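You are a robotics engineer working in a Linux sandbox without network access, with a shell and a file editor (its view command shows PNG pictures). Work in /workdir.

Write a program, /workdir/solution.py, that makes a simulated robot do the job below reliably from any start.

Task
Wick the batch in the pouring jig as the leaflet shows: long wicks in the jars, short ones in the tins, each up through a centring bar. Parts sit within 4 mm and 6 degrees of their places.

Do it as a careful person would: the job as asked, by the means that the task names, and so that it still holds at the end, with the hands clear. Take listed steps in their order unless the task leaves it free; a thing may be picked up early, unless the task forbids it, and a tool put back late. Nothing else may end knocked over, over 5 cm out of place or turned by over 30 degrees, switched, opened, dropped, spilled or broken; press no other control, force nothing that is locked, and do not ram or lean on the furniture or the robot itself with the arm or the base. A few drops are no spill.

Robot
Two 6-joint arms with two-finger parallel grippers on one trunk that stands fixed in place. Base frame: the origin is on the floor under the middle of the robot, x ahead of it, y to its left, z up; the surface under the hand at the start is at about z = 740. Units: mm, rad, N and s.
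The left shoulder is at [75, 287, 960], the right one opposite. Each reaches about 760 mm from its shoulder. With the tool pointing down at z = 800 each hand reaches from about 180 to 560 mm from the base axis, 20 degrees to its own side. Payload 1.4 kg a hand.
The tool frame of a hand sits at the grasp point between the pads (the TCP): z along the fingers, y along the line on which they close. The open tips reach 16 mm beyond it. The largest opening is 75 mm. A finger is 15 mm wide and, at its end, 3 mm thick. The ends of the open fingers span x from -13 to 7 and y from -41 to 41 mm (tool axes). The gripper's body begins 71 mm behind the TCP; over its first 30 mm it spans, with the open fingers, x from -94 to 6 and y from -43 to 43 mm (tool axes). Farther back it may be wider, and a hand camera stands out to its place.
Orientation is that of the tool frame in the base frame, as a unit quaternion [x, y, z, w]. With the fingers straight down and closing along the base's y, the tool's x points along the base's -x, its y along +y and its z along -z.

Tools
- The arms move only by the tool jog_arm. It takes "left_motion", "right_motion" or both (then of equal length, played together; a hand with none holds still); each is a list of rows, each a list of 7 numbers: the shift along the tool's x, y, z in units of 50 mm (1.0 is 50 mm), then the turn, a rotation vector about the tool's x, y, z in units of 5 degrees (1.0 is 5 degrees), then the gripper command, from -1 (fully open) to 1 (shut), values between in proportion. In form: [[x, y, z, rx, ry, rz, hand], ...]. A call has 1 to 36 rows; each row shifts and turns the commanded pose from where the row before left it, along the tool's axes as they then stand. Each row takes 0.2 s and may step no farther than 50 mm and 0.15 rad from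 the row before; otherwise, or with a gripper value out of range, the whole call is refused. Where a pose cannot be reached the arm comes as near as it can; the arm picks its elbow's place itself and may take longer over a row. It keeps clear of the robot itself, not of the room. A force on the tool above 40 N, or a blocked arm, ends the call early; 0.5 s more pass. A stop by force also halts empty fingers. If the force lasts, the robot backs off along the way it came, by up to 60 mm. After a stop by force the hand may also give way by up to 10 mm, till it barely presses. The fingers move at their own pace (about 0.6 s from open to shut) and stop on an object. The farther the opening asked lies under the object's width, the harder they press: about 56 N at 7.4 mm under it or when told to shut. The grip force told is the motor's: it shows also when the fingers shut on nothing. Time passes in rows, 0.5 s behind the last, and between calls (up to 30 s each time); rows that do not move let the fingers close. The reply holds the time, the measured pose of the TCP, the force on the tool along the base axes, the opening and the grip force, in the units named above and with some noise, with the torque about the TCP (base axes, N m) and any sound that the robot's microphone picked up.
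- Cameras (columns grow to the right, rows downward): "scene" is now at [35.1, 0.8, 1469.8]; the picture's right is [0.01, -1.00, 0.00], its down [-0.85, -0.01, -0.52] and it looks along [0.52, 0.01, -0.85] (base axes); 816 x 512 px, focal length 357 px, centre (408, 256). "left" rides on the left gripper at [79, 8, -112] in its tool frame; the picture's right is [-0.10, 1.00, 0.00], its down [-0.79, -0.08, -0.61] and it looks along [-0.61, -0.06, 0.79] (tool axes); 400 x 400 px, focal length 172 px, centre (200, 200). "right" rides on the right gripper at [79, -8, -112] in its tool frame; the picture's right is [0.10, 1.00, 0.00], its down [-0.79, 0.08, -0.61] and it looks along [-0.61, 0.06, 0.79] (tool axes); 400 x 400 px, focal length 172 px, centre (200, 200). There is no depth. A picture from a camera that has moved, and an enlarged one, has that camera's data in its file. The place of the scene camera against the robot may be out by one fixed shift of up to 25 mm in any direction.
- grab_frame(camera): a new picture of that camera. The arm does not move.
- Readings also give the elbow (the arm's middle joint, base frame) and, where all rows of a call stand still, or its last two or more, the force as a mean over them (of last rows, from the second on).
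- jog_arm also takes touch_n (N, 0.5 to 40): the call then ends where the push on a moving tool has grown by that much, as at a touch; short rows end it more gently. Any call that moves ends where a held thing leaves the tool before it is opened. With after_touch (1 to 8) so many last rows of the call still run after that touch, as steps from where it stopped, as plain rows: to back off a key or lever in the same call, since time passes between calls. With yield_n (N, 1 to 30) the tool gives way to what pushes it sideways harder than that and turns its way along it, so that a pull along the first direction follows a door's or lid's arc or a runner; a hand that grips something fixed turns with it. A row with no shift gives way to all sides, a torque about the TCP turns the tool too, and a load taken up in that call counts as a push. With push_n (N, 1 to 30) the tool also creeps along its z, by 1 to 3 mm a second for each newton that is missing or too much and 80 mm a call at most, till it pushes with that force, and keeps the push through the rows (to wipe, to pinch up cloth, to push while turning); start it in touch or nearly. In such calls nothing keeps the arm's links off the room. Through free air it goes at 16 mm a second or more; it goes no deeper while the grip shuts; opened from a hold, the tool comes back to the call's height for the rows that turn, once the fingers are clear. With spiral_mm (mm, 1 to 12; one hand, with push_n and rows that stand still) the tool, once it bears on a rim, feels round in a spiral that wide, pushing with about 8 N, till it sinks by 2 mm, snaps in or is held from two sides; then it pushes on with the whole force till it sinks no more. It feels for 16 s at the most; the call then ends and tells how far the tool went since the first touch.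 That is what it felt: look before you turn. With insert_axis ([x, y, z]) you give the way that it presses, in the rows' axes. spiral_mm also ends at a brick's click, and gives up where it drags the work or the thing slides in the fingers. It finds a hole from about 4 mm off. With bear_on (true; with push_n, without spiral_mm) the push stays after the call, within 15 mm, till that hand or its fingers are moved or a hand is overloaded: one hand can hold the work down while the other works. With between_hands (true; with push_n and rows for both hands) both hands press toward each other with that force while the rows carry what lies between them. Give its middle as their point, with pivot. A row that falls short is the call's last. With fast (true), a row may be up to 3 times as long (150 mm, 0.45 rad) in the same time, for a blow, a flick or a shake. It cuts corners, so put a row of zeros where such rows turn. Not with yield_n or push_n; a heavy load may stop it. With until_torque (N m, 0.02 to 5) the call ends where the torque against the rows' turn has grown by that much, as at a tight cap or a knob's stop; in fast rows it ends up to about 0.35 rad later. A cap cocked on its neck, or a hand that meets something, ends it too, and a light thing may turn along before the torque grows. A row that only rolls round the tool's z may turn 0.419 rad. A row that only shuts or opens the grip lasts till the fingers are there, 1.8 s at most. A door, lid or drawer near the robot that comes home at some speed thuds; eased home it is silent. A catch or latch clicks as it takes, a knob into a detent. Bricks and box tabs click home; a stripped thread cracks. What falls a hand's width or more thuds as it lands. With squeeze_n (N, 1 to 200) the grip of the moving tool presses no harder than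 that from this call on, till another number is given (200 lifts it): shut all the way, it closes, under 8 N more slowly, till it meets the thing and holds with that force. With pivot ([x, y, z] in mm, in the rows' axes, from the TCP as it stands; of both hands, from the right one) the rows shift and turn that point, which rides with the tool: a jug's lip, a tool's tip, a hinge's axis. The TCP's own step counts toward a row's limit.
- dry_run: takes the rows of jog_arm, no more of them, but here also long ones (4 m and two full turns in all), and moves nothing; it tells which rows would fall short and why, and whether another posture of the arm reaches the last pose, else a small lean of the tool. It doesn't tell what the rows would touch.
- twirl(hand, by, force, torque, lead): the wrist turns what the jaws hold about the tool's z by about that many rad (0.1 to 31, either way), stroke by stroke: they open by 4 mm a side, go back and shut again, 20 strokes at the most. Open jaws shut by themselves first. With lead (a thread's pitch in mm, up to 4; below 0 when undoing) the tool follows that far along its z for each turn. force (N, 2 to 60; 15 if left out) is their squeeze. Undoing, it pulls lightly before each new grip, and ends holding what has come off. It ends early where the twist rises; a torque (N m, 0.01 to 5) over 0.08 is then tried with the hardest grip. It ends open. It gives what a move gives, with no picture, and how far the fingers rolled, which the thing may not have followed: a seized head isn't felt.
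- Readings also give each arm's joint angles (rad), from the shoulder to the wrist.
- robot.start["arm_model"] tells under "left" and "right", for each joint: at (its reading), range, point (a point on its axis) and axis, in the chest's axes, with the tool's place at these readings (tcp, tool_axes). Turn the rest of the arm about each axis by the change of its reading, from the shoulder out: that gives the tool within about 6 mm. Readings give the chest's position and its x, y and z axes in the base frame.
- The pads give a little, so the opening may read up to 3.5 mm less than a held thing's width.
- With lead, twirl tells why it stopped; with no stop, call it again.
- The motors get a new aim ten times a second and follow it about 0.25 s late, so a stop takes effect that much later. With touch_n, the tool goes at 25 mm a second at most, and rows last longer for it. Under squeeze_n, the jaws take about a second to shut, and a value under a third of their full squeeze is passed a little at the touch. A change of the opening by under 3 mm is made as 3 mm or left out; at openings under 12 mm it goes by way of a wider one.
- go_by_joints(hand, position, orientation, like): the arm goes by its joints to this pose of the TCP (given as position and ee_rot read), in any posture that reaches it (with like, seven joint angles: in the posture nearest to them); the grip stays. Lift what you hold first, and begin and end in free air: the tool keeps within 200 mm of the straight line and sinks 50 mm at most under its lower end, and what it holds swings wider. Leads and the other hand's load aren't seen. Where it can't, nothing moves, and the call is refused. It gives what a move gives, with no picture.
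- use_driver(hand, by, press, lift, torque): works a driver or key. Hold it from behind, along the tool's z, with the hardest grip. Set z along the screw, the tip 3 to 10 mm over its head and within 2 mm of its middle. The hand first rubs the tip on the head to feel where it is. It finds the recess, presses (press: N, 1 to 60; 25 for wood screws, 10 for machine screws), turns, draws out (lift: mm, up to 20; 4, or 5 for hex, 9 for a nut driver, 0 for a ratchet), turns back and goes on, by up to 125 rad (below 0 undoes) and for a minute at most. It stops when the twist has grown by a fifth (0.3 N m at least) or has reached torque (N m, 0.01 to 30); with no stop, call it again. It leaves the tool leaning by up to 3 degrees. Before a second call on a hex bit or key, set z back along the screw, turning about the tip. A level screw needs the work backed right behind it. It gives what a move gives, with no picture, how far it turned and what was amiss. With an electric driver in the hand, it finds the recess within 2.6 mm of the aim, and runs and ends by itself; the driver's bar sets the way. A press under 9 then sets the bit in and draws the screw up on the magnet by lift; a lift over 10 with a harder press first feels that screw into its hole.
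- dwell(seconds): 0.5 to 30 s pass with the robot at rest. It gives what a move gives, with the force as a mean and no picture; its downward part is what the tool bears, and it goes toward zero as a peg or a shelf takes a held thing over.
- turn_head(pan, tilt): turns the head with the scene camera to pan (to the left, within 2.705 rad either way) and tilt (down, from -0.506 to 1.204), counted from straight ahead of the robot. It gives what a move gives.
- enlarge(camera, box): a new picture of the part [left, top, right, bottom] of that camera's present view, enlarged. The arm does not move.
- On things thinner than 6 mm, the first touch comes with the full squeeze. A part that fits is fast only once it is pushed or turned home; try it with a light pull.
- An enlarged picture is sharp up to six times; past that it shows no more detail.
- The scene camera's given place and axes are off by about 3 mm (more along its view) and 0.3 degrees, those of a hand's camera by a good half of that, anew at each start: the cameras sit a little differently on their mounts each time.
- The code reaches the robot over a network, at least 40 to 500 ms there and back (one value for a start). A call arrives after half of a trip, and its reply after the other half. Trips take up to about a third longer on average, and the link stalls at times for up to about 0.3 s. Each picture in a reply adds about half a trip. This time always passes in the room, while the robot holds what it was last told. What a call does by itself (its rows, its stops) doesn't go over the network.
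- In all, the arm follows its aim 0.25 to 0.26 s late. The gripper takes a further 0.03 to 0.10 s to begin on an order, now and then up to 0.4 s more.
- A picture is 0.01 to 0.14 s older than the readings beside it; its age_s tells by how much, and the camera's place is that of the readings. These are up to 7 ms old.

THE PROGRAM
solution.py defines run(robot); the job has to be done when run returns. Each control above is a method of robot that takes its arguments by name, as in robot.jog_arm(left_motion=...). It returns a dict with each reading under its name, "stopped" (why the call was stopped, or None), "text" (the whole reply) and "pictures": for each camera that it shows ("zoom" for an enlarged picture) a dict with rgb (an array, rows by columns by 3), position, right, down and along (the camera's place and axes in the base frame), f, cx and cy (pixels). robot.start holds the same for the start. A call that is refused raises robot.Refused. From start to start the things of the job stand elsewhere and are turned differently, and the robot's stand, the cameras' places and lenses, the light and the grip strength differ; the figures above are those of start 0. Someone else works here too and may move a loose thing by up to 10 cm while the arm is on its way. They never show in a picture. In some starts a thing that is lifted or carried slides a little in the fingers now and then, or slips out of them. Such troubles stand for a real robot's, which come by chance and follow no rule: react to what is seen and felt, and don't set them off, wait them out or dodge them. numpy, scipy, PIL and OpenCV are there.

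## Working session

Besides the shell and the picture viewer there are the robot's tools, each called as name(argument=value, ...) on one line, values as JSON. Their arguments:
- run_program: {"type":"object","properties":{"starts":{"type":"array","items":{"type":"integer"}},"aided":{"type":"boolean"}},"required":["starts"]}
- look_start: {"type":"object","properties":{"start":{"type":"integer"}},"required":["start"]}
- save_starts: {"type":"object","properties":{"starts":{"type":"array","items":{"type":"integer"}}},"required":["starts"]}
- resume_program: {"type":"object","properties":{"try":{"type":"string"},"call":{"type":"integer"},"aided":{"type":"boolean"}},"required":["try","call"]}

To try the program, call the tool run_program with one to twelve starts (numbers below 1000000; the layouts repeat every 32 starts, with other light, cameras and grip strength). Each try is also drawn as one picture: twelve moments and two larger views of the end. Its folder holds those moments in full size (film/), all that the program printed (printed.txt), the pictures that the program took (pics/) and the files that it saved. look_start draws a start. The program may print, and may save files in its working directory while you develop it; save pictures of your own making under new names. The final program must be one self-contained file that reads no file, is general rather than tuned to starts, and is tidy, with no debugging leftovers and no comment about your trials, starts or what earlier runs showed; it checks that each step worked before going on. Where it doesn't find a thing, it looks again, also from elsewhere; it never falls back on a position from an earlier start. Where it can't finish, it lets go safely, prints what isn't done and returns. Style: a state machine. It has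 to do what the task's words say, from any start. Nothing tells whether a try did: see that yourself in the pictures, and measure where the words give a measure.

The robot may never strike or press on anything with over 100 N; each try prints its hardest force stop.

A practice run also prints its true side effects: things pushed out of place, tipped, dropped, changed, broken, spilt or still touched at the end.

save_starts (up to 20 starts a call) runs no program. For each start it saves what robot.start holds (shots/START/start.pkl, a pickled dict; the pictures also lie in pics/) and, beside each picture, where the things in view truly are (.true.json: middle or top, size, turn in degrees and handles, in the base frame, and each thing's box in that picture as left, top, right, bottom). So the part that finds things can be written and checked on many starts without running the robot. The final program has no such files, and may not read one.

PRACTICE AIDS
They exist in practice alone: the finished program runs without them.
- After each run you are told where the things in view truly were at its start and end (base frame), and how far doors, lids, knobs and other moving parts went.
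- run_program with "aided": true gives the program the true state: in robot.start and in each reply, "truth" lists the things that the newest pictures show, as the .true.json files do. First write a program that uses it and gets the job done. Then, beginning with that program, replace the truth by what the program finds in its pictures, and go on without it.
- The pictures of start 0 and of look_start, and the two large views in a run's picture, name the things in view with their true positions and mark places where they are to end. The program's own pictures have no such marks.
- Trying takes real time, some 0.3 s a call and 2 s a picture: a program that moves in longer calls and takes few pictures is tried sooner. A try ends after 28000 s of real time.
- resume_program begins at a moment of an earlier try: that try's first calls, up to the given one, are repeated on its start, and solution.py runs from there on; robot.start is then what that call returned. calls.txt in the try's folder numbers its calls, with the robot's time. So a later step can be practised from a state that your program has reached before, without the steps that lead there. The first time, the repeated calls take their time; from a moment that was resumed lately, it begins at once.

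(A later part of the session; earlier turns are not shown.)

```bash
cd /workdir; cat src/10_geometry.py src/20_vision.py
```

```text
"""Wick a batch of candles in the pouring jig.

Tins go into pockets 2 and 4 and jars into 1, 3 and 5; then come the short wicks, the long
wicks, and the centring bars, first on the tins and then on the jars.

The head camera finds the things. Each hand camera then fits edge models of the jig and the
parts, which tells where the hand really is and how a part sits in it. Units: mm and rad.
"""
import collections
import enum
import functools
import itertools

import cv2
import numpy as np
from scipy.optimize import linear_sum_assignment
from scipy.spatial import ConvexHull, cKDTree
from scipy.spatial.transform import Rotation

# --------------------------------------------------------------------------------------
# The things of the job. Each has its origin in the middle of its foot, with z up.
# --------------------------------------------------------------------------------------

TABLE = 740.0
JIG, JAR, TIN, LONG_WICK, SHORT_WICK, BAR = 'jig', 'jar', 'tin', 'long wick', 'short wick', 'bar'
FINGERS = 'fingers'
VESSELS = (JAR, TIN)
WICKS = (LONG_WICK, SHORT_WICK)
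COUNT = {JAR: 3, TIN: 2, LONG_WICK: 3, SHORT_WICK: 2, BAR: 5}
HEIGHT = {JIG: 20.0, JAR: 68.0, TIN: 40.0, LONG_WICK: 98.0, SHORT_WICK: 70.0, BAR: 16.0}
HALF = {JIG: (45.0, 205.0), BAR: (35.0, 10.0)}
FLOOR = {JAR: 3.0, TIN: 1.0}
PITCH, POCKET_DEPTH, POCKET_RADIUS, POCKET_MOUTH = 80.0, 8.0, 27.7, 29.3
VESSEL_RADIUS, DISC_RADIUS, STEM_RADIUS, LUG = 27.0, 10.0, 1.6, 6.0
UP = np.array([0.0, 0.0, 1.0])


def turn(axis, angle):
    """The rotation about the axis 'x', 'y' or 'z'."""
    c, s = np.cos(angle), np.sin(angle)
    i, j = {'x': (1, 2), 'y': (2, 0), 'z': (0, 1)}[axis]
    matrix = np.eye(3)
    matrix[i, i], matrix[i, j], matrix[j, i], matrix[j, j] = c, -s, s, c
    return matrix


def frame(position=(0, 0, 0), rotation=None):
    pose = np.eye(4)
    pose[:3, 3] = position
    if rotation is not None:
        pose[:3, :3] = rotation
    return pose


def inverse(pose):
    return frame(-pose[:3, 3] @ pose[:3, :3], pose[:3, :3].T)


def carry(pose, points):
    return np.asarray(points, float) @ pose[:3, :3].T + pose[:3, 3]


def nudge(pose, step):
    """The pose shifted by step[:3] and turned about its own origin by step[3:]."""
    spin = cv2.Rodrigues(np.asarray(step[3:], float))[0]
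    return frame(pose[:3, 3] + step[:3], spin @ pose[:3, :3])


def step_between(start, end):
    """The step that nudges one pose into the other."""
    spin = Rotation.from_matrix(end[:3, :3] @ start[:3, :3].T)
    return np.r_[end[:3, 3] - start[:3, 3], spin.as_rotvec()]


def shifted(pose, shift):
    return frame(pose[:3, 3] + shift, pose[:3, :3])


def raised(pose, height):
    """The pose, lifted to this height if it is lower."""
    return shifted(pose, max(height - pose[2, 3], 0) * UP)


def heading(pose):
    return np.arctan2(pose[1, 0], pose[0, 0])


def wrap(angle, period=2 * np.pi):
    return (angle + period / 2) % period - period / 2


def unit(vectors):
    return vectors / (np.linalg.norm(vectors, axis=-1, keepdims=True) + 1e-12)


def grid(*axes):
    return np.stack(np.meshgrid(*axes, indexing='ij'), -1).reshape(-1, len(axes)).astype(float)


def compass(count):
    """Level unit vectors, evenly spread."""
    angle = (np.arange(count) + 0.5) * 2 * np.pi / count
    return np.stack([np.cos(angle), np.sin(angle), np.zeros(count)], 1)


def faces(corners):
    """The planes (normal, offset) of the convex solid round these corners."""
    return np.unique(ConvexHull(corners).equations.round(4), axis=0)


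def blocked(eye, points, planes):
    """Which points a convex solid hides from the eye."""
    at_eye = planes[:, :3] @ eye + planes[:, 3]
    slope = (points - eye) @ planes[:, :3].T
    cut = -at_eye / np.where(np.abs(slope) < 1e-9, 1e-9, slope)
    enter = np.where(slope < 0, cut, 0.0).max(1)
    leave = np.where(slope >= 0, cut, 1.0).min(1)
    return enter < leave


@functools.lru_cache(None)
def solid(kind):
    """A convex stand-in for the thing, for what it hides."""
    top = HEIGHT[kind]
    if kind in HALF:
        (x, y), bottom = HALF[kind], LUG if kind == BAR else 0.0
        return faces(grid([-x - 0.5, x + 0.5], [-y - 0.5, y + 0.5], [bottom, top - 0.1]))
    rim = compass(16) * (VESSEL_RADIUS + 1.0 if kind in VESSELS else STEM_RADIUS + 1.0)
    return faces(np.vstack([rim, rim + top * UP]))


class Thing:
    """The jig or a part, where it is believed to be."""

    def __init__(self, kind, pose):
        self.kind, self.pose = kind, pose

    @property
    def position(self):
        return self.pose[:3, 3]

    @property
    def top(self):
        return carry(self.pose, HEIGHT[self.kind] * UP)


def standing(kind, xy, yaw=0.0):
    return Thing(kind, frame([xy[0], xy[1], TABLE], turn('z', yaw)))


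# --------------------------------------------------------------------------------------
# Pictures, and edge models fitted to them
# --------------------------------------------------------------------------------------

STEP, YELLOW, RIDGE = range(3)
YELLOWNESS = unit(np.array([0.5, 0.5, -1.0]))
FAINT = 0.06


class View:
    """A picture and enlarged parts of it, pasted into one."""

    def __init__(self, pictures):
        pictures = sorted(pictures, key=lambda picture: picture['f'])
        sharpest = pictures[-1]
        axes = np.stack([sharpest[name] for name in ('right', 'down', 'along')], 1)
        self.pose = frame(sharpest['position'], Rotation.from_matrix(axes).as_matrix())
        self.f = sharpest['f']
        boxes = np.array([np.r_[-p['cx'], -p['cy'], np.array(p['rgb'].shape[1::-1]) - (p['cx'], p['cy'])]
                          * self.f / p['f'] for p in pictures])
        self.centre = -boxes[:, :2].min(0)
        size = tuple((boxes[:, 2:].max(0) + self.centre).astype(int))
        rgb = np.zeros((size[1], size[0], 3), np.uint8)
        self.grain = np.zeros(size[::-1], np.float32)
        for picture, box in zip(pictures, boxes + np.tile(self.centre, 2)):
            scale = self.f / picture['f']
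            warp = np.c_[scale * np.eye(2), box[:2] + scale / 2 - 0.5]
            cv2.warpAffine(np.ascontiguousarray(picture['rgb'], np.uint8), warp, size, rgb,
                           cv2.INTER_CUBIC, cv2.BORDER_TRANSPARENT)
            left, top, right, bottom = np.round(box + scale * np.array([3, 3, -3, -3])).astype(int)
            self.grain[top:bottom, left:right] = scale
        self.tone = cv2.GaussianBlur(np.log(rgb.astype(np.float32) + 12), (0, 0), 0.7)
        self.screens = []

    @property
    def eye(self):
        return self.pose[:3, 3]

    def depth(self, points):
        return (points - self.eye) @ self.pose[:3, 2]

    def project(self, points):
        local = (points - self.eye) @ self.pose[:3, :3]
        return self.centre + self.f * local[..., :2] / np.maximum(local[..., 2:], 1.0)

    def sample(self, pixels, image=None):
        image = self.tone if image is None else image
        flat = pixels.reshape(-1, 2)
        padded = np.zeros((len(flat) // 1024 + 1, 1024, 2), np.float32)
        padded.reshape(-1, 2)[:len(flat)] = np.clip(flat - 0.5, -9, 9999)
        found = cv2.remap(image, padded, None, cv2.INTER_LINEAR, borderMode=cv2.BORDER_REPLICATE)
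        return found.reshape(-1, *image.shape[2:])[:len(flat)].reshape(*pixels.shape[:-1], *image.shape[2:])

    def shows(self, points, others=()):
        """Which points lie in the picture with neither the gripper nor these things before them."""
        seen = (self.depth(points) > 30) & (self.sample(self.project(points), self.grain) > 0.9)
        screens = [(self.pose @ pose, planes) for pose, planes in self.screens]
        for pose, planes in screens + [(thing.pose, solid(thing.kind)) for thing in others]:
            back = inverse(pose)
            seen[seen] = ~blocked(carry(back, self.eye), carry(back, points[seen]), planes)
        return seen


def line(start, end, count, outward, style=STEP):
    """Edge marks, one a row: point, direction, outward side, style."""
    start, end = np.array(start, float), np.array(end, float)
    points = start + (np.arange(count)[:, None] + 0.5) / count * (end - start)
    return np.c_[points, np.tile(np.r_[unit(end - start), outward, style], (count, 1))]


def ring(centre, radius, count, eye=None, facing=(-2, 2)):
    """Edge marks on a level circle, where its outward side faces the eye by so much."""
    out = compass(count)
    points = np.array(centre, float) + radius * out
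    marks = np.c_[points, np.cross(UP, out), out, np.full(count, STEP)]
    if eye is None:
        return marks
    toward = (out * unit((eye - points) * [1, 1, 0])).sum(1)
    return marks[(toward > facing[0]) & (toward < facing[1])]


def box_edges(low, high, eye, spacing, style, inset, creases=False):
    """Edge marks on a box's outline, and with creases also between the faces in view."""
    corners, marks = np.array([low, high], float), []
    for along in range(3):
        i, j = (axis for axis in range(3) if axis != along)
        for a, b in itertools.product((0, 1), repeat=2):
            lit = [(eye[axis] - corners[side, axis]) * (2 * side - 1) > 0 for axis, side in ((i, a), (j, b))]
            if sum(lit) == 1 or (creases and all(lit)):
                ends, outward = corners.copy(), np.zeros(3)
                ends[:, i], ends[:, j] = corners[a, i], corners[b, j]
                ends[:, along] += inset, -inset
                outward[i], outward[j] = 2 * a - 1, 2 * b - 1
                count = int((ends[1, along] - ends[0, along]) / spacing)
                if count > 0:
                    marks.append(line(*ends, count, unit(outward), style))
    return np.vstack(marks)


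def jig_edges(eye):
    (x, y), top = HALF[JIG], HEIGHT[JIG]
    marks = [box_edges((-x, -y, 0), (x, y, top), eye, 6, STEP, 9, creases=True)]
    for offset in PITCH * np.arange(-2, 3):
        marks += [ring((0, offset, top), POCKET_MOUTH, 36, eye, (0.5, 2)),
                  ring((0, offset, top - 2), POCKET_RADIUS, 36, eye, (-2, -0.5)),
                  ring((0, offset, top - POCKET_DEPTH), POCKET_RADIUS, 36, eye, (-2, -0.5))]
    return np.vstack(marks)


def vessel_edges(kind, eye):
    top, radius = HEIGHT[kind], VESSEL_RADIUS - 0.2
    marks = [ring((top - 0.2) * UP, radius, 60)]
    if kind == JAR:
        marks.append(ring(top * UP, radius - 2.7, 40))
    away = np.hypot(*eye[:2])
    if away > radius + 5:
        marks.append(ring(0.5 * UP, radius, 48, eye, (0.1, 2)))
        for side in (-1, 1):
            out = turn('z', side * np.arccos(radius / away)) @ (eye * [1, 1, 0]) / away
            marks.append(line(radius * out + 3 * UP, radius * out + (top - 3) * UP, int(top / 4), out))
    return np.vstack(marks)


def wick_edges(kind, eye):
    top, toward = HEIGHT[kind], unit(eye * [1, 1, 0])
    across = np.cross(UP, toward)
    tip = line(top * UP - 0.3 * across, top * UP + 0.3 * across, 3, UP)
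    return np.vstack([ring(UP, DISC_RADIUS, 32, eye, (-0.95, 2)), tip,
                      line(14 * UP, (top - 3) * UP, int(top / 2.5), across, RIDGE)])


def bar_edges(eye):
    (x, y), top = HALF[BAR], HEIGHT[BAR]
    marks = box_edges((0.1 - x, 0.1 - y, LUG + 0.2), (x - 0.1, y - 0.1, top - 0.2), eye, 2.0, YELLOW, 2.5)
    unclear = (marks[:, 2] < top - 1) & (np.abs(marks[:, 0]) > 23)
    return np.vstack([marks[~unclear], ring((top - 0.5) * UP, 2.25, 10)])


def finger_edges():
    """The outline of the open fingers, in the tool frame."""
    outer = np.array([[8, 39.8, 5.8], [8, 43.2, -13.2], [8, 44.2, -17.2], [8, 50.7, -32.2]])
    inner = np.array([[-5, 37.5, 13.8], [-10, 37.5, 8.3], [-11, 37.5, 6.8], [-20, 37.5, -4.2]])
    return np.vstack([line(*(path[k:k + 2] * [1, side, 1]), 10, (0, out * side, 0))
                      for side in (-1, 1) for path, out in ((outer, 1), (inner, -1)) for k in (0, 2)])


def edges(view, thing, others=()):
    """The thing's edge marks that the view should show, in the base frame."""
    eye, kind = carry(inverse(thing.pose), view.eye), thing.kind
    marks = (jig_edges(eye) if kind == JIG else bar_edges(eye) if kind == BAR else
             vessel_edges(kind, eye) if kind in VESSELS else wick_edges(kind, eye) if kind in WICKS else
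             finger_edges())
    marks[:, :9] = (marks[:, :9].reshape(-1, 3) @ thing.pose[:3, :3].T).reshape(-1, 9)
    marks[:, :3] += thing.position
    return marks[view.shows(marks[:, :3], [other for other in others if other is not thing])]


class Probe:
    """Edge marks as they lie in a view, with the means to feel for the edges there."""

    def __init__(self, view, marks):
        self.view, self.points, self.style = view, marks[:, :3], marks[:, 9]
        self.pixels = view.project(self.points)
        self.along = unit(view.project(self.points + 0.1 * marks[:, 3:6]) - self.pixels)
        self.across = self.along[:, ::-1] * [-1, 1]
        outward = view.project(self.points + 0.1 * marks[:, 6:9]) - self.pixels
        self.across *= np.where((self.across * outward).sum(1) < 0, -1, 1)[:, None]
        self.scale = view.f / view.depth(self.points)
        self.grain = np.maximum(view.sample(self.pixels, view.grain), 0.3 * self.scale)

    def strength(self, pixels, blur=0.0):
        """How much each of these pixels (..., marks, 2) looks like its mark's edge."""
        ridge = self.style == RIDGE
        gap = np.maximum(self.grain, blur * self.scale) + ridge * 1.2 * STEM_RADIUS * self.scale
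        inner, outer = (self.view.sample(pixels + side * gap[:, None] * self.across) for side in (-1, 1))
        found = np.linalg.norm(inner - outer, axis=-1)
        yellow = self.style == YELLOW
        found[..., yellow] = np.maximum((inner - outer)[..., yellow, :] @ YELLOWNESS, 0)
        if ridge.any():
            spread = (0.6 * STEM_RADIUS * self.scale[:, None] * self.across)[ridge]
            middle = sum(self.view.sample(pixels[..., ridge, :] + side * spread) for side in (-1, 0, 1)) / 3
            both = ((middle - inner[..., ridge, :]) * (middle - outer[..., ridge, :])).sum(-1)
            found[..., ridge] = np.sqrt(np.maximum(both, 0))
        return found

    def seek(self, reach):
        """How far (mm) across each mark the likeliest edge within reach lies, and its strength."""
        reach = np.maximum(reach * self.scale, 2.0 * self.grain)
        share = np.linspace(-1, 1, 25)
        pixels = self.pixels + (share[:, None] * reach)[..., None] * self.across
        found = sum(self.strength(pixels + side * self.grain[:, None] * self.along) for side in (-1, 0, 1)) / 3
        peak = (found[1:-1] >= found[:-2]) & (found[1:-1] > found[2:])
        best = (found[1:-1] * peak * np.exp(-share[1:-1, None] ** 2)).argmax(0)
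        column = np.arange(len(best))
        before, at, after = (found[best + k, column] for k in range(3))
        fine = np.clip(0.5 * (before - after) / np.minimum(before - 2 * at + after, -1e-6), -0.5, 0.5)
        return (share[best + 1] + fine / 12) * reach / self.scale, at * peak[best, column]

    def sway(self, about):
        """How far (mm) each mark moves across itself for a small step of its body about a point."""
        axes = self.view.pose[:3, :3]
        slant = (self.across * (self.pixels - self.view.centre)).sum(1) / self.view.f
        push = self.across @ axes[:, :2].T - slant[:, None] * axes[:, 2]
        return np.c_[push, np.cross(self.points - about, push)]

    def score(self, steps, about, blur):
        """How well the marks lie on edges after each of these steps of their body."""
        spins = Rotation.from_rotvec(steps[:, 3:]).as_matrix()
        scores = []
        for part in np.array_split(np.arange(len(steps)), len(steps) // 500 + 1):
            points = (self.points - about) @ spins[part].transpose(0, 2, 1) + about + steps[part, None, :3]
            found = self.strength(self.view.project(points), blur)
            scores.append((found / (found + 0.25)).mean(1))
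        return np.concatenate(scores)


def match(view, thing, others=()):
    """The share of the thing's edges that are where they should be, and how many are in view."""
    marks = edges(view, thing, others)
    if len(marks) < 8:
        return 0.0, len(marks)
    probe = Probe(view, marks)
    offset, strength = probe.seek(2.0)
    near = np.abs(offset) < 0.5 + 0.5 * probe.grain / probe.scale
    return float(np.mean(near & (strength > FAINT))), len(marks)


def fit(view, beliefs, others=(), doubt=None, about=None, taken=(0,) * 6, reaches=(3, 2, 1.5, 1.2)):
    """Move things, and with a doubt the camera too, till their edges lie on those in the view.

    beliefs maps each thing to the covariance of a step of it; doubt is that of the camera's
    step about a point, of which some may be taken already. Gives the camera's whole step and
    what doubt is left of it.
    """
    things = list(beliefs)
    about = view.eye.copy() if about is None else about
    pivot, starts = frame(about), [thing.pose for thing in things]
    mount = inverse(nudge(pivot, taken)) @ view.pose
    prior = np.zeros((len(things) * 6 + 6,) * 2)
    for k, covariance in enumerate([np.zeros((6, 6)) if doubt is None else doubt, *beliefs.values()]):
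        prior[6 * k:6 * k + 6, 6 * k:6 * k + 6] = np.linalg.inv(covariance + 1e-10 * np.eye(6))
    steps, normal = np.r_[taken, np.zeros(6 * len(things))], prior
    for reach in reaches:
        slopes, gaps, noises = [np.zeros((0, len(prior)))], [[]], [[]]
        for k, thing in enumerate(things, 1):
            marks = edges(view, thing, others)
            if len(marks) < 8:
                continue
            probe = Probe(view, marks)
            offset, strength = probe.seek(reach)
            slope = np.zeros((len(marks), len(prior)))
            slope[:, :6], slope[:, 6 * k:6 * k + 6] = -probe.sway(about), probe.sway(thing.position)
            found = strength > FAINT
            slopes.append(slope[found])
            gaps.append((offset + slope @ steps)[found])
            noises.append((0.25 + 0.3 * probe.grain / probe.scale)[found])
        slope, gap, noise = np.vstack(slopes), np.concatenate(gaps), np.concatenate(noises)
        for slack in (reach, reach / 2, reach / 4):
            weight = 0.15 / noise ** 2 / (1 + ((gap - slope @ steps) / np.maximum(noise, slack)) ** 2)
            normal = prior + slope.T @ (weight[:, None] * slope)
            steps = np.linalg.solve(normal, slope.T @ (weight * gap))
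        view.pose = nudge(pivot, steps[:6]) @ mount
        for k, thing in enumerate(things, 1):
            thing.pose = nudge(starts[k - 1], steps[6 * k:6 * k + 6])
    return steps[:6], np.linalg.inv(normal)[:6, :6]


def spread(*sizes):
    """The covariance of a step with these standard deviations, in mm and in degrees."""
    return np.diag(np.r_[sizes[:3], np.radians(sizes[3:])] ** 2)


def on_table(kind, size):
    """The covariance of a thing that stands upright somewhere near its believed place."""
    return spread(size, size, 0, 0, 0, 2 * size if kind in HALF else 0)


def catch(view, thing, others, steps, blur=1.5):
    """Move the thing by the one of these steps that lays its edges best."""
    marks = edges(view, thing, others)
    if len(marks) >= 8:
        scores = Probe(view, marks).score(steps, thing.position, blur)
        thing.pose = nudge(thing.pose, steps[scores.argmax()])


def hunt(view, marks, about, covariance, count):
    """The step of the marks' body, from among those the covariance allows, that lays them best."""
    probe, random = Probe(view, marks), np.random.default_rng(0)
    sway, best = probe.sway(about), np.zeros(6)
    while True:
        width = np.sqrt(np.mean(((sway @ covariance) * sway).sum(1)))
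        steps = best + random.multivariate_normal(np.zeros(6), covariance, count, check_valid='ignore')
        steps[0] = best
        leaders = steps[np.argsort(-probe.score(steps, about, np.clip(width / 3, 0.5, 5)))[:count // 50]]
        best, covariance = leaders[0], 0.15 * covariance + 0.15 * np.cov(leaders.T)
        if width < 2:
            return best


def level_steps(kind, reach):
    shifts = np.arange(-reach, reach + 0.1, 1.5)
    return grid(shifts, shifts, [0], [0], [0], np.radians([-8, -4, 0, 4, 8]) if kind == BAR else [0])
```

```bash
cd /workdir; cat src/30_find.py src/40_arm.py
```

```text
# --------------------------------------------------------------------------------------
# Finding things anywhere on the table
# --------------------------------------------------------------------------------------

AREA_LOW, AREA_HIGH = np.array([130.0, -680.0]), np.array([860.0, 620.0])


def warmth(tone):
    return tone[..., 0] - tone[..., 2]


def is_yellow(tone):
    return (tone @ YELLOWNESS > 0.36) & (tone[..., 0] - tone[..., 1] < 0.29)


def is_table(tone):
    return warmth(tone) < -0.25


def plan_view(view, height, mm):
    """The view as from straight above, true to scale at this height over the table."""
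    axes = view.pose[:3, :3]
    plane = np.c_[[0, mm, 0], [mm, 0, 0], np.r_[AREA_LOW, TABLE + height] - view.eye]
    lens = np.array([[view.f, 0, view.centre[0] - 0.5], [0, view.f, view.centre[1] - 0.5], [0, 0, 1]])
    size = tuple(((AREA_HIGH - AREA_LOW) / mm).astype(int)[::-1])
    return cv2.warpPerspective(view.tone, lens @ axes.T @ plane, size,
                               flags=cv2.INTER_LINEAR | cv2.WARP_INVERSE_MAP, borderMode=cv2.BORDER_REPLICATE)


def kernel_grid(reach, mm):
    steps = np.arange(-int(reach / mm), int(reach / mm) + 1) * mm
    return np.meshgrid(steps, steps, indexing='ij')


def peaks(response, least, apart, most):
    """The highest separate peaks, as (row, column)."""
    top = cv2.dilate(response, np.ones((apart, apart), np.uint8))
    cells = np.argwhere((response == top) & (response > least))
    return cells[np.argsort(-response[tuple(cells.T)])[:most]]


def oblongs(mask, half, yaws, mm, least, most):
    """Places and turns at which an oblong of this size fills the mask."""
    x, y = kernel_grid(np.hypot(*half) + 10, mm)
    responses = []
    for yaw in yaws:
        c, s = np.cos(yaw), np.sin(yaw)
        outside = np.maximum(np.abs(c * x + s * y) - half[0], np.abs(c * y - s * x) - half[1])
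        inner, border = outside < 0, (outside > 3) & (outside < 9)
        kernel = inner / inner.sum() - 0.5 * border / border.sum()
        responses.append(cv2.filter2D(mask.astype(np.float32), -1, kernel))
    which = np.argmax(responses, 0)
    return [(AREA_LOW + cell * mm, yaws[which[tuple(cell)]])
            for cell in peaks(np.max(responses, 0), least, int(24 / mm), most)]


def circles(view, height, radius, most):
    """Places of level circles at this height over the table."""
    flat = cv2.GaussianBlur(plan_view(view, height, 1.0), (0, 0), 0.8)
    gx, gy = cv2.Sobel(flat, -1, 0, 1) / 8, cv2.Sobel(flat, -1, 1, 0) / 8
    xx, yy, xy = (gx * gx).sum(2), (gy * gy).sum(2), (gx * gy).sum(2)
    size = np.sqrt(xx + yy) + 1e-6
    weight = 1 / (size * (size + 0.03))
    x, y = kernel_grid(radius + 3, 1.0)
    band = np.exp(-0.5 * (np.hypot(x, y) - radius) ** 2)
    double = 2 * np.arctan2(y, x)
    response = (cv2.filter2D(weight * (xx - yy), -1, band * np.cos(double) / band.sum())
                + cv2.filter2D(weight * 2 * xy, -1, band * np.sin(double) / band.sum()))
    return [AREA_LOW + cell for cell in peaks(response, 0.12, 9, most)]


def find_jig(view):
    """The jig in a head view. Its known size also sets the view's camera right."""
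    flat = plan_view(view, HEIGHT[JIG], 3.0)
    wood = (warmth(flat) > 0.2) & ~is_yellow(flat)
    for xy, yaw in oblongs(wood, HALF[JIG], np.radians(np.arange(-30, 31, 2)), 3.0, 0.4, 1):
        jig, given = standing(JIG, xy, yaw), view.pose
        rises = np.arange(-30, 31, 3)[:, None] * unit(jig.top - view.eye)
        steps = np.vstack([level_steps(JIG, 9) + np.r_[rise, 0, 0, 0] for rise in rises])
        catch(view, jig, [], steps, blur=2.0)
        view.pose = shifted(given, (TABLE - jig.position[2]) * UP)
        jig.pose[2, 3] = TABLE
        fit(view, {jig: on_table(JIG, 20)}, doubt=spread(0, 0, 10, 0.25, 0.25, 0.25), reaches=(5, 3, 2, 1.5, 1.2, 1.2))
        if match(view, jig)[0] > 0.5:
            return jig
        view.pose = given
    return None


def footprint_gap(one, other):
    """Roughly how far apart two things stand (below 0 where they would overlap)."""
    if one.kind in HALF:
        rim = grid(*(np.linspace(-half, half, int(half / 4) + 2) for half in HALF[one.kind]), [0])
    else:
        rim = compass(16) * (VESSEL_RADIUS if one.kind in VESSELS else DISC_RADIUS)
    local = carry(inverse(other.pose) @ one.pose, rim)[:, :2]
    if other.kind in HALF:
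        return (np.abs(local) - HALF[other.kind]).max(1).min()
    return np.hypot(*local.T).min() - (VESSEL_RADIUS if other.kind in VESSELS else DISC_RADIUS)


def stem_share(view, wick, others, low, high):
    """The share of the stem between these heights that the view shows; None if it is hidden."""
    across = np.cross(UP, unit(view.eye - wick.position))
    marks = line(carry(wick.pose, low * UP), carry(wick.pose, high * UP), 16, across, RIDGE)
    marks = marks[view.shows(marks[:, :3], [other for other in others if other is not wick])]
    if len(marks) < 5:
        return None
    offset, strength = Probe(view, marks).seek(2.5)
    return float(np.mean((np.abs(offset) < 1.0) & (strength > FAINT)))


def tones(view, thing, others, points):
    """The colours at those of these points of the thing that are in view."""
    points = carry(thing.pose, points)
    return view.sample(view.project(points[view.shows(points, [o for o in others if o is not thing])]))


def face_tones(view, thing, others):
    """The colours of a bar's top, a vessel's mouth or a wick's foot."""
    if thing.kind == BAR:
        points = grid(np.linspace(-30, 30, 10), [-5, 5], [HEIGHT[BAR]])
    elif thing.kind in VESSELS:
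        points = np.vstack([compass(12) * radius for radius in (8, 19)]) + HEIGHT[thing.kind] * UP
    else:
        points = compass(12) * 6.5 + UP
    return tones(view, thing, others, points)


def right_colour(view, thing, others):
    """Whether the thing is amber, yellow or bare metal, as its kind asks."""
    tone = face_tones(view, thing, others)
    right = (is_yellow(tone) if thing.kind == BAR else warmth(tone) > 0.25 if thing.kind == JAR else
             np.abs(warmth(tone)) < 0.35)
    return len(right) < 4 or right.mean() > 0.6


def gone(view, thing, others):
    """Whether bare table shows where the thing should be."""
    tone = face_tones(view, thing, others)
    return len(tone) >= 8 and is_table(tone).mean() > 0.6


def on_cloth(view, thing, others):
    """Whether the table's own colour shows round the thing's foot."""
    radius = {BAR: 24, JAR: 36, TIN: 36}.get(thing.kind, 17)
    tone = tones(view, thing, others, compass(24) * radius)
    return len(tone) > 0 and is_table(tone).mean() > (0.5 if thing.kind in WICKS else 0.25)


def sighting(view, thing, others):
    """How sure (0 to 1) the view makes it that the thing is there; None if it is hidden."""
    share, count = match(view, thing, others)
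    if count < (40 if thing.kind in VESSELS else 20):
        return None
    if thing.kind in WICKS:
        stem = stem_share(view, thing, others, 14, HEIGHT[thing.kind] - 4)
        share = min(share, 1.0 if stem is None else stem)
    return share * right_colour(view, thing, others)


def sighted(view, thing, others):
    return (sighting(view, thing, others) or 0.0) > (0.7 if thing.kind in WICKS else 0.55)


def find_parts(view, known):
    """The parts that stand on the table in this view, apart from the known things."""
    bars = oblongs(is_yellow(plan_view(view, 13, 1.5)), HALF[BAR], np.radians(np.arange(0, 180, 7.5)), 1.5, 0.25, 12)
    rounds = [[standing(JAR, xy) for xy in circles(view, HEIGHT[JAR], VESSEL_RADIUS - 1, 20)]
              + [standing(TIN, xy) for xy in circles(view, HEIGHT[TIN], VESSEL_RADIUS - 0.5, 20)],
              [standing(BAR, xy, yaw) for xy, yaw in bars],
              [standing(SHORT_WICK, xy) for xy in circles(view, 1.0, DISC_RADIUS, 90)]]
    found = []
    for guesses in rounds:
        rated = []
        for thing in guesses:
            others = known + found
            if all(footprint_gap(thing, other) > -8 for other in others) \
                    and on_cloth(view, thing, others) and right_colour(view, thing, others):
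                catch(view, thing, others, level_steps(thing.kind, 6 if thing.kind == BAR else 3))
                fit(view, {thing: on_table(thing.kind, 4)}, others, reaches=(2, 1.5))
                rated.append((sighting(view, thing, others) or 0.0, thing))
        for _, thing in sorted(rated, key=lambda entry: -entry[0]):
            others = known + found
            if all(footprint_gap(thing, other) > -3 for other in others) and sighted(view, thing, others):
                found.append(thing)
    for wick in found:
        if wick.kind in WICKS and (stem_share(view, wick, known + found, 74, 94) or 0.0) > 0.6:
            wick.kind = LONG_WICK
    return found


def surroundings(view, things):
    """Points on what else stands about, such as leaflets and other kits, and on the table."""
    mm = 4.0
    flat = plan_view(view, 0, mm)
    index = grid(*map(np.arange, flat.shape[:2]))
    cells = np.insert(AREA_LOW + mm * index, 2, TABLE, axis=1)
    shown = view.shows(cells, things).reshape(flat.shape[:2])
    table = is_table(flat) & shown
    colourful = (cv2.erode(np.uint8(shown), np.ones((5, 5))) > 0) & ~table & (np.ptp(flat, axis=2) > 0.24)
    colourful = cv2.morphologyEx(np.uint8(colourful & (flat.max(2) > 4.2)), cv2.MORPH_OPEN, np.ones((3, 3)))
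    pale = np.uint8(shown & (flat.min(2) > np.median(flat[table][:, 2]) + 0.05))
    points = []
    for contour in cv2.findContours(pale, cv2.RETR_EXTERNAL, cv2.CHAIN_APPROX_SIMPLE)[0]:
        sheet = cv2.fillConvexPoly(np.zeros_like(pale), cv2.convexHull(contour), 1)
        if cv2.contourArea(contour) * mm ** 2 > 80 ** 2 and sheet[-1].any():
            colourful[sheet > 0] = 0
            columns = np.flatnonzero(sheet.any(0) & (np.cumsum(table, 0)[-1] > 25))[::2]
            foot = np.c_[AREA_LOW + mm * np.c_[sheet.argmax(0)[columns], columns], np.full(len(columns), TABLE)]
            points += [foot + height * np.array([0.55, 0, 1]) for height in range(0, 200, 12)]
    marked = cells[(colourful.ravel() > 0) & (index % 2 == 0).all(1)]
    rays = (view.eye - marked) / (view.eye[2] - TABLE)
    points += [marked + height * rays for height in (10, 28, 46)]
    cloth = cv2.erode(cv2.morphologyEx(np.uint8(table), cv2.MORPH_CLOSE, np.ones((35, 35))), np.ones((21, 21)))
    return np.vstack(points), cells[(cloth.ravel() > 0) & (index % 4 == 0).all(1)]


# --------------------------------------------------------------------------------------
# The arms
# --------------------------------------------------------------------------------------

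JOINT_LOW = np.array([-2.583, -1.536, 0.035, -1.536, 0.035, -2.059])
JOINT_HIGH = np.array([3.019, 2.059, 3.054, 1.536, 3.107, 2.059])
STRAIGHT_ELBOW = np.arctan2(60, 245)
PARKED = np.array([-1.1, 0.0, 1.6, 1.4, np.pi / 2, 0.0])
DOWN = np.diag([-1.0, 1.0, -1.0])
WIDEST, SQUEEZE = 75.0, 25.0
FRICTION_LAG = np.array([[-3, -13, -15, -10, -6, -7], [7, 13, 8, 10, 7, 9]]) / 1000


def tool_pose(side, joints):
    """Where the joint readings put the tool; side is 1 for the left arm and -1 for the right."""
    axes = turn('z', -side * joints[0])
    point = np.array([60, 300 * side, 960]) + 20 * axes[:, 0]
    for angle, link in ((joints[1], (0, 0, 264)), (joints[2] - np.pi / 2, (245, 0, 60)),
                        (joints[3] - np.pi / 2, (0, 0, -74))):
        axes = axes @ turn('y', angle)
        point = point + axes @ link
    axes = axes @ turn('x', side * (joints[4] - np.pi / 2)) @ turn('z', side * joints[5])
    return frame(point + axes @ (-44, 0, -166.3), axes @ DOWN)


def tool_joints(side, pose):
    """The joint readings for a tool pose; None where it is out of reach."""
    wrist = carry(pose, (-44, 0, -166.3)) - (60, 300 * side, 960)
    swing = np.arctan2(wrist[1], wrist[0])
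    axes = turn('z', -swing) @ pose[:3, :3] @ DOWN
    pitch, lean = np.arctan2(axes[0, 2], axes[2, 2]), -np.arcsin(np.clip(axes[1, 2], -1, 1))
    roll = heading(turn('x', -lean) @ turn('y', -pitch) @ axes)
    out, rise = np.hypot(*wrist[:2]) - 20 + 74 * np.sin(pitch), wrist[2] + 74 * np.cos(pitch)
    upper, fore = 264, np.hypot(245, 60)
    cosine = (out ** 2 + rise ** 2 - upper ** 2 - fore ** 2) / (2 * upper * fore)
    if abs(cosine) > 1:
        return None
    bend = np.arccos(cosine)
    shoulder = np.arctan2(out, rise) - np.arctan2(fore * np.sin(bend), upper + fore * np.cos(bend))
    elbow = bend + STRAIGHT_ELBOW
    return np.array([-side * swing, shoulder, elbow, pitch + np.pi - shoulder - elbow,
                     np.pi / 2 + side * lean, side * roll])


def leeway(joints):
    """How far the posture is from a joint's stop or a stretched elbow."""
    if joints is None:
        return -1.0
    return min((joints - JOINT_LOW).min(), (JOINT_HIGH - joints).min(), (joints[2] - STRAIGHT_ELBOW - 0.2) / 2)


def hand_axes(azimuth, tilt):
    """Fingers that close level and lean from straight down toward the azimuth."""
    return turn('z', azimuth) @ turn('y', -tilt) @ DOWN


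@functools.lru_cache(None)
def gripper_corners(opening):
    """Convex pieces of the gripper in the tool frame: two tips, two fingers, body, wrist, beam, camera."""
    def slab(z, back, thickness, side):
        return grid([back, 7.5], side * (opening / 2 + np.array([0, thickness])), [z])

    sections = ((16, -5, 3), (-15, -31, 7), (-72, -94, 28))
    pieces = [np.vstack([slab(*sections[k], side), slab(*sections[k + 1], side)]) for k in (0, 1) for side in (-1, 1)]
    wide = max(50, opening / 2 + 30)
    camera = grid([-15, 15], [-24, 24], [-28, 1]) @ turn('y', np.radians(-37.7)).T + (79, 0, -113)
    beam = np.vstack([grid([-14], [-8, 8], [-133, -117]), grid([87], [-16, 16], [-130, -114])])
    return pieces + [grid([-96, 10], [-wide, wide], [-105, -71]), grid([-92, 0], [-45, 45], [-220, -105]), beam, camera]


@functools.lru_cache(None)
def gripper_faces(opening):
    return [faces(corners) for corners in gripper_corners(opening)]


class Arm:
    """One arm, with what its camera has shown of how far it is from its readings."""

    # Errors: six of the joints, a step of the tool, a shift of the base, and a passing rest.
    ERROR_SIZES = np.r_[np.radians([1.8] * 6), 2, 2, 2, np.radians([2] * 3), 15, 15, 4,
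                        1.3, 1.3, 1.3, np.radians([0.45] * 3)]

    def __init__(self, robot, name):
        self.robot, self.name, self.side = robot, name, 1 if name == 'left' else -1
        self.errors, self.doubt = np.zeros(21), np.diag(self.ERROR_SIZES ** 2)
        self.lag, self.grip = FRICTION_LAG.copy(), -1.0
        self.read(robot.start)
        self.aim, self.looked_from = None, self.joints
        self.given_mount = inverse(tool_pose(self.side, self.joints)) @ View([robot.start['pictures'][name]]).pose
        self.mount = self.given_mount

    def read(self, reply):
        coarse = np.delete(reply[self.name + '_joint angles'], 2)
        fine = tool_joints(self.side, frame(reply[self.name + '_position'], tool_pose(self.side, coarse)[:3, :3]))
        self.joints = coarse if fine is None else fine
        self.opening = reply[self.name + '_opening']

    def pose_at(self, joints, errors=None):
        errors = self.errors if errors is None else errors
        pose = tool_pose(self.side, joints + errors[:6]) @ nudge(frame(), errors[6:12])
        return nudge(shifted(pose, errors[12:15]), errors[15:])

    def joints_for(self, pose):
        pose = shifted(nudge(pose, -self.errors[15:]), -self.errors[12:15])
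        joints = tool_joints(self.side, pose @ inverse(nudge(frame(), self.errors[6:12])))
        return None if joints is None else joints - self.errors[:6]

    def leeway(self, pose):
        return leeway(self.joints_for(pose))

    @property
    def pose(self):
        return self.pose_at(self.joints)

    @property
    def parked(self):
        return np.abs(self.joints - PARKED).max() < 0.1

    def within_reach(self, pose):
        """The pose, drawn toward the shoulder as far as the arm needs."""
        inward = unit((np.array([60, 300 * self.side, 0]) - pose[:3, 3]) * [1, 1, 0])
        for distance in range(0, 200, 3):
            joints = self.joints_for(shifted(pose, distance * inward))
            if joints is not None and joints[2] > STRAIGHT_ELBOW + 0.25:
                return shifted(pose, distance * inward)
        return pose

    # Moving

    def go_by_joints(self, joints):
        pose = tool_pose(self.side, joints)
        self.read(self.robot.go_by_joints(hand=self.name, position=pose[:3, 3].tolist(),
                                          orientation=Rotation.from_matrix(pose[:3, :3]).as_quat().tolist()))
        self.aim = joints.copy()

    def jog(self, aims, **options):
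        """Lead the joints' aim through these postures. False if the robot stopped on the way."""
        aims = np.clip(aims, JOINT_LOW + 0.002, JOINT_HIGH - 0.002)
        rows, last = [], tool_pose(self.side, self.joints if self.aim is None else self.aim)
        for aim in aims:
            goal = tool_pose(self.side, aim)
            step = step_between(last, goal)
            count = int(max(np.linalg.norm(step[:3]) / 48, np.linalg.norm(step[3:]) / 0.145)) + 1
            for _ in range(count):
                local = step.reshape(2, 3) @ last[:3, :3] / count
                rows.append([*(local[0] / 50).tolist(), *(local[1] / np.radians(5)).tolist(), self.grip])
                last = nudge(last, step / count)
        for first in range(0, len(rows), 36):
            reply = self.robot.jog_arm(**{self.name + '_motion': rows[first:first + 36]}, **options)
            self.read(reply)
            if reply['stopped']:
                self.aim = self.joints.copy()
                return False
        self.aim = aims[-1]
        return True

    def follow(self, poses, learn=True):
        """Pass through these poses, leading each joint by what its friction holds it back."""
        aim, anchor, aims = self.aim, self.joints, []
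        way, run = np.zeros(6, int), np.zeros(6)
        for pose in poses:
            joints = self.joints_for(self.within_reach(pose))
            if joints is None:
                return False
            moving, rising = np.abs(joints - anchor) > 0.002, (joints > anchor).astype(int)
            run = np.where(moving, np.abs(joints - anchor) + run * (rising == way), run)
            way, anchor = np.where(moving, rising, way), np.where(moving, joints, anchor)
            aim = np.where(run > 0, joints + self.lag[way, range(6)], aim)
            aims.append(aim)
        if not self.jog(aims + [aim]):
            return False
        if learn:
            surprise = np.clip(self.aim - self.joints - self.lag[way, range(6)], -0.008, 0.008)
            self.lag[way, range(6)] += 0.25 * surprise * (run > 0.02)
        return True

    def glide(self, goal, pace=12.0, learn=True):
        """Go straight to the goal, easing in, at about so many mm a row."""
        start = self.pose
        step = step_between(start, goal)
        count = int(1.5 * max(np.linalg.norm(step[:3]), 250 * np.linalg.norm(step[3:])) / pace) + 2
        return self.follow([nudge(start, share * step) for share in eased(count)], learn)

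    def settle(self, goal, point, across, along=1.5):
        """Bring a point of the tool to where the goal has it, by feedback on the readings."""
        for _ in range(8):
            if np.linalg.norm(step_between(self.pose, goal)[3:]) > np.radians(1.2):
                self.glide(goal)
            here = carry(self.pose, point)
            miss = carry(goal, point) - here
            if np.hypot(*miss[:2]) < across and abs(miss[2]) < along:
                return True
            slopes = [carry(self.pose_at(self.joints + 1e-4 * axis), point) - here for axis in np.eye(6)[:3]]
            need = np.r_[np.linalg.solve(np.transpose(slopes) / 1e-4, miss), 0, 0, 0]
            sign = np.where(need > 0, 1, -1)
            wound = np.maximum(sign * (self.aim - self.joints), sign * self.lag[(sign + 1) // 2, range(6)] - 0.002)
            aim = np.where(np.abs(need) > 0.0008, self.joints + need + sign * wound, self.aim)
            if not self.jog([(self.aim + aim) / 2, aim, aim]):
                return False
        return False

    def route(self, goal, height, pace):
        """Poses no lower than this height, from over the hand to over the goal."""
        tops = [raised(pose, height) for pose in (self.pose, goal)]
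        start, end = (self.joints_for(self.within_reach(pose)) for pose in tops)
        if start is None or end is None:
            return []
        shares = np.linspace(0, 1, int(np.abs((end - start) * [560, 400, 400, 250, 250, 200]).max() / pace) + 2)
        poses = [self.pose_at(start + share * (end - start)) for share in shares]
        heights = tops[0][2, 3] + shares * (tops[1][2, 3] - tops[0][2, 3])
        return [shifted(pose, (z - pose[2, 3]) * UP) for pose, z in zip(poses, heights)]

    def travel(self, goal, height, pace):
        """Go up to this height and across, to stop over the goal."""
        start, level = self.pose, self.route(goal, height, pace)
        rise = max(height - start[2, 3], 0)
        climb = [shifted(start, share * rise * UP) for share in eased(int(1.5 * rise / pace) + 1)]
        return bool(level) and self.follow(climb + level)

    def set_opening(self, opening):
        """Give the opening for the moves to come."""
        self.grip = float(np.clip(1 - 2 * opening / WIDEST, -1, 1))

    def work_fingers(self, opening):
        self.set_opening(opening)
        return self.jog([self.aim] * 2, squeeze_n=SQUEEZE)

    # Looking

    def look(self, points):
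        """A view from the hand, enlarged round these points."""
        picture = self.robot.grab_frame(camera=self.name)['pictures'][self.name]
        view = View([picture])
        joints = tool_joints(self.side, view.pose @ inverse(self.given_mount))
        self.joints = self.joints if joints is None else joints
        kept = np.exp(-np.linalg.norm(self.joints - self.looked_from) / 0.7)
        fade = np.r_[np.ones(15), np.full(6, kept)]
        self.errors, self.looked_from = fade * self.errors, self.joints
        self.doubt = np.outer(fade, fade) * self.doubt + np.diag((1 - fade ** 2) * self.ERROR_SIZES ** 2)
        view.pose = self.pose @ self.mount
        pixels, size = view.project(np.asarray(points)), picture['rgb'].shape[0]
        half = np.clip(np.ptp(pixels, axis=0).max() / 2 + 14, size / 7, size / 3)
        middle = np.clip((pixels.min(0) + pixels.max(0)) / 2, half, size - half)
        zoom = self.robot.enlarge(camera=self.name, box=np.r_[middle - half, middle + half].tolist())
        view = View([picture, zoom['pictures']['zoom']])
        view.pose = self.pose @ self.mount
        view.screens = [(inverse(self.mount), planes - [0, 0, 0, 1.2])
                        for planes in gripper_faces(round(self.opening))[:5]]
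        return view

    def centre_camera(self, view):
        """Find from the open fingers how the camera really sits on the gripper."""
        screens, view.screens = view.screens, []
        fingers, shifts = Thing(FINGERS, self.pose), np.arange(-5, 5.1, 1)
        catch(view, fingers, [], grid(shifts, shifts, shifts, [0], [0], [0]), blur=1.0)
        fit(view, {fingers: spread(5, 5, 5, 0, 0, 0)}, reaches=(2, 1.5, 1.2))
        found = match(view, fingers)[0] > 0.7
        if found:
            self.mount = inverse(fingers.pose) @ view.pose
        view.pose = self.pose @ self.mount
        view.screens = [(inverse(self.mount), planes) for _, planes in screens]
        return found

    def locate(self, view, landmarks, unsure=None, screens=()):
        """Learn from a view of the landmarks where the hand is; unsure things move to fit it."""
        start, unsure = self.pose, unsure or {}
        slopes = np.transpose([step_between(start, self.pose_at(self.joints, self.errors + 1e-3 * change))
                               for change in np.diag(self.ERROR_SIZES)]) / (1e-3 * self.ERROR_SIZES)
        doubt = slopes @ self.doubt @ slopes.T + spread(0.2, 0.2, 0.2, 0.08, 0.08, 0.08)
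        fixed = {Thing(thing.kind, thing.pose): on_table(thing.kind, 0 if thing.kind == JIG else 0.8)
                 for thing in landmarks if thing not in unsure and np.linalg.norm(thing.position - view.eye) < 520}
        everything = [*fixed, *unsure, *screens]
        marks = np.vstack([edges(view, thing, everything) for thing in fixed] + [np.zeros((0, 10))])
        if len(marks) > 60:
            count = 2500 if np.trace(doubt[:3, :3]) > 100 else 400
            step = hunt(view, marks[::len(marks) // 300 + 1], start[:3, 3], 2 * doubt, count)
            view.pose = start @ inverse(nudge(start, step)) @ view.pose
        for thing in unsure:
            catch(view, thing, everything, level_steps(thing.kind, 9))
        first = step_between(start, view.pose @ inverse(self.mount))
        step, left = fit(view, {**fixed, **unsure}, everything, doubt, start[:3, 3], first)
        shares = np.array([match(view, thing, everything) for thing in [*fixed, *unsure]] + [(0, 1)])
        if np.average(shares[:, 0], weights=shares[:, 1]) < 0.55:
            view.pose = start @ self.mount
            return False
        gain = self.doubt @ slopes.T @ np.linalg.inv(doubt)
        self.errors = self.errors + gain @ step
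        self.doubt = self.doubt - gain @ (doubt - left) @ gain.T
        self.errors[15:] += step_between(self.pose, view.pose @ inverse(self.mount))
        return True


def eased(count):
    """Shares of a way, from after its start to its end, slow at both."""
    return (1 - np.cos(np.pi * np.arange(1, count + 1) / count)) / 2
```

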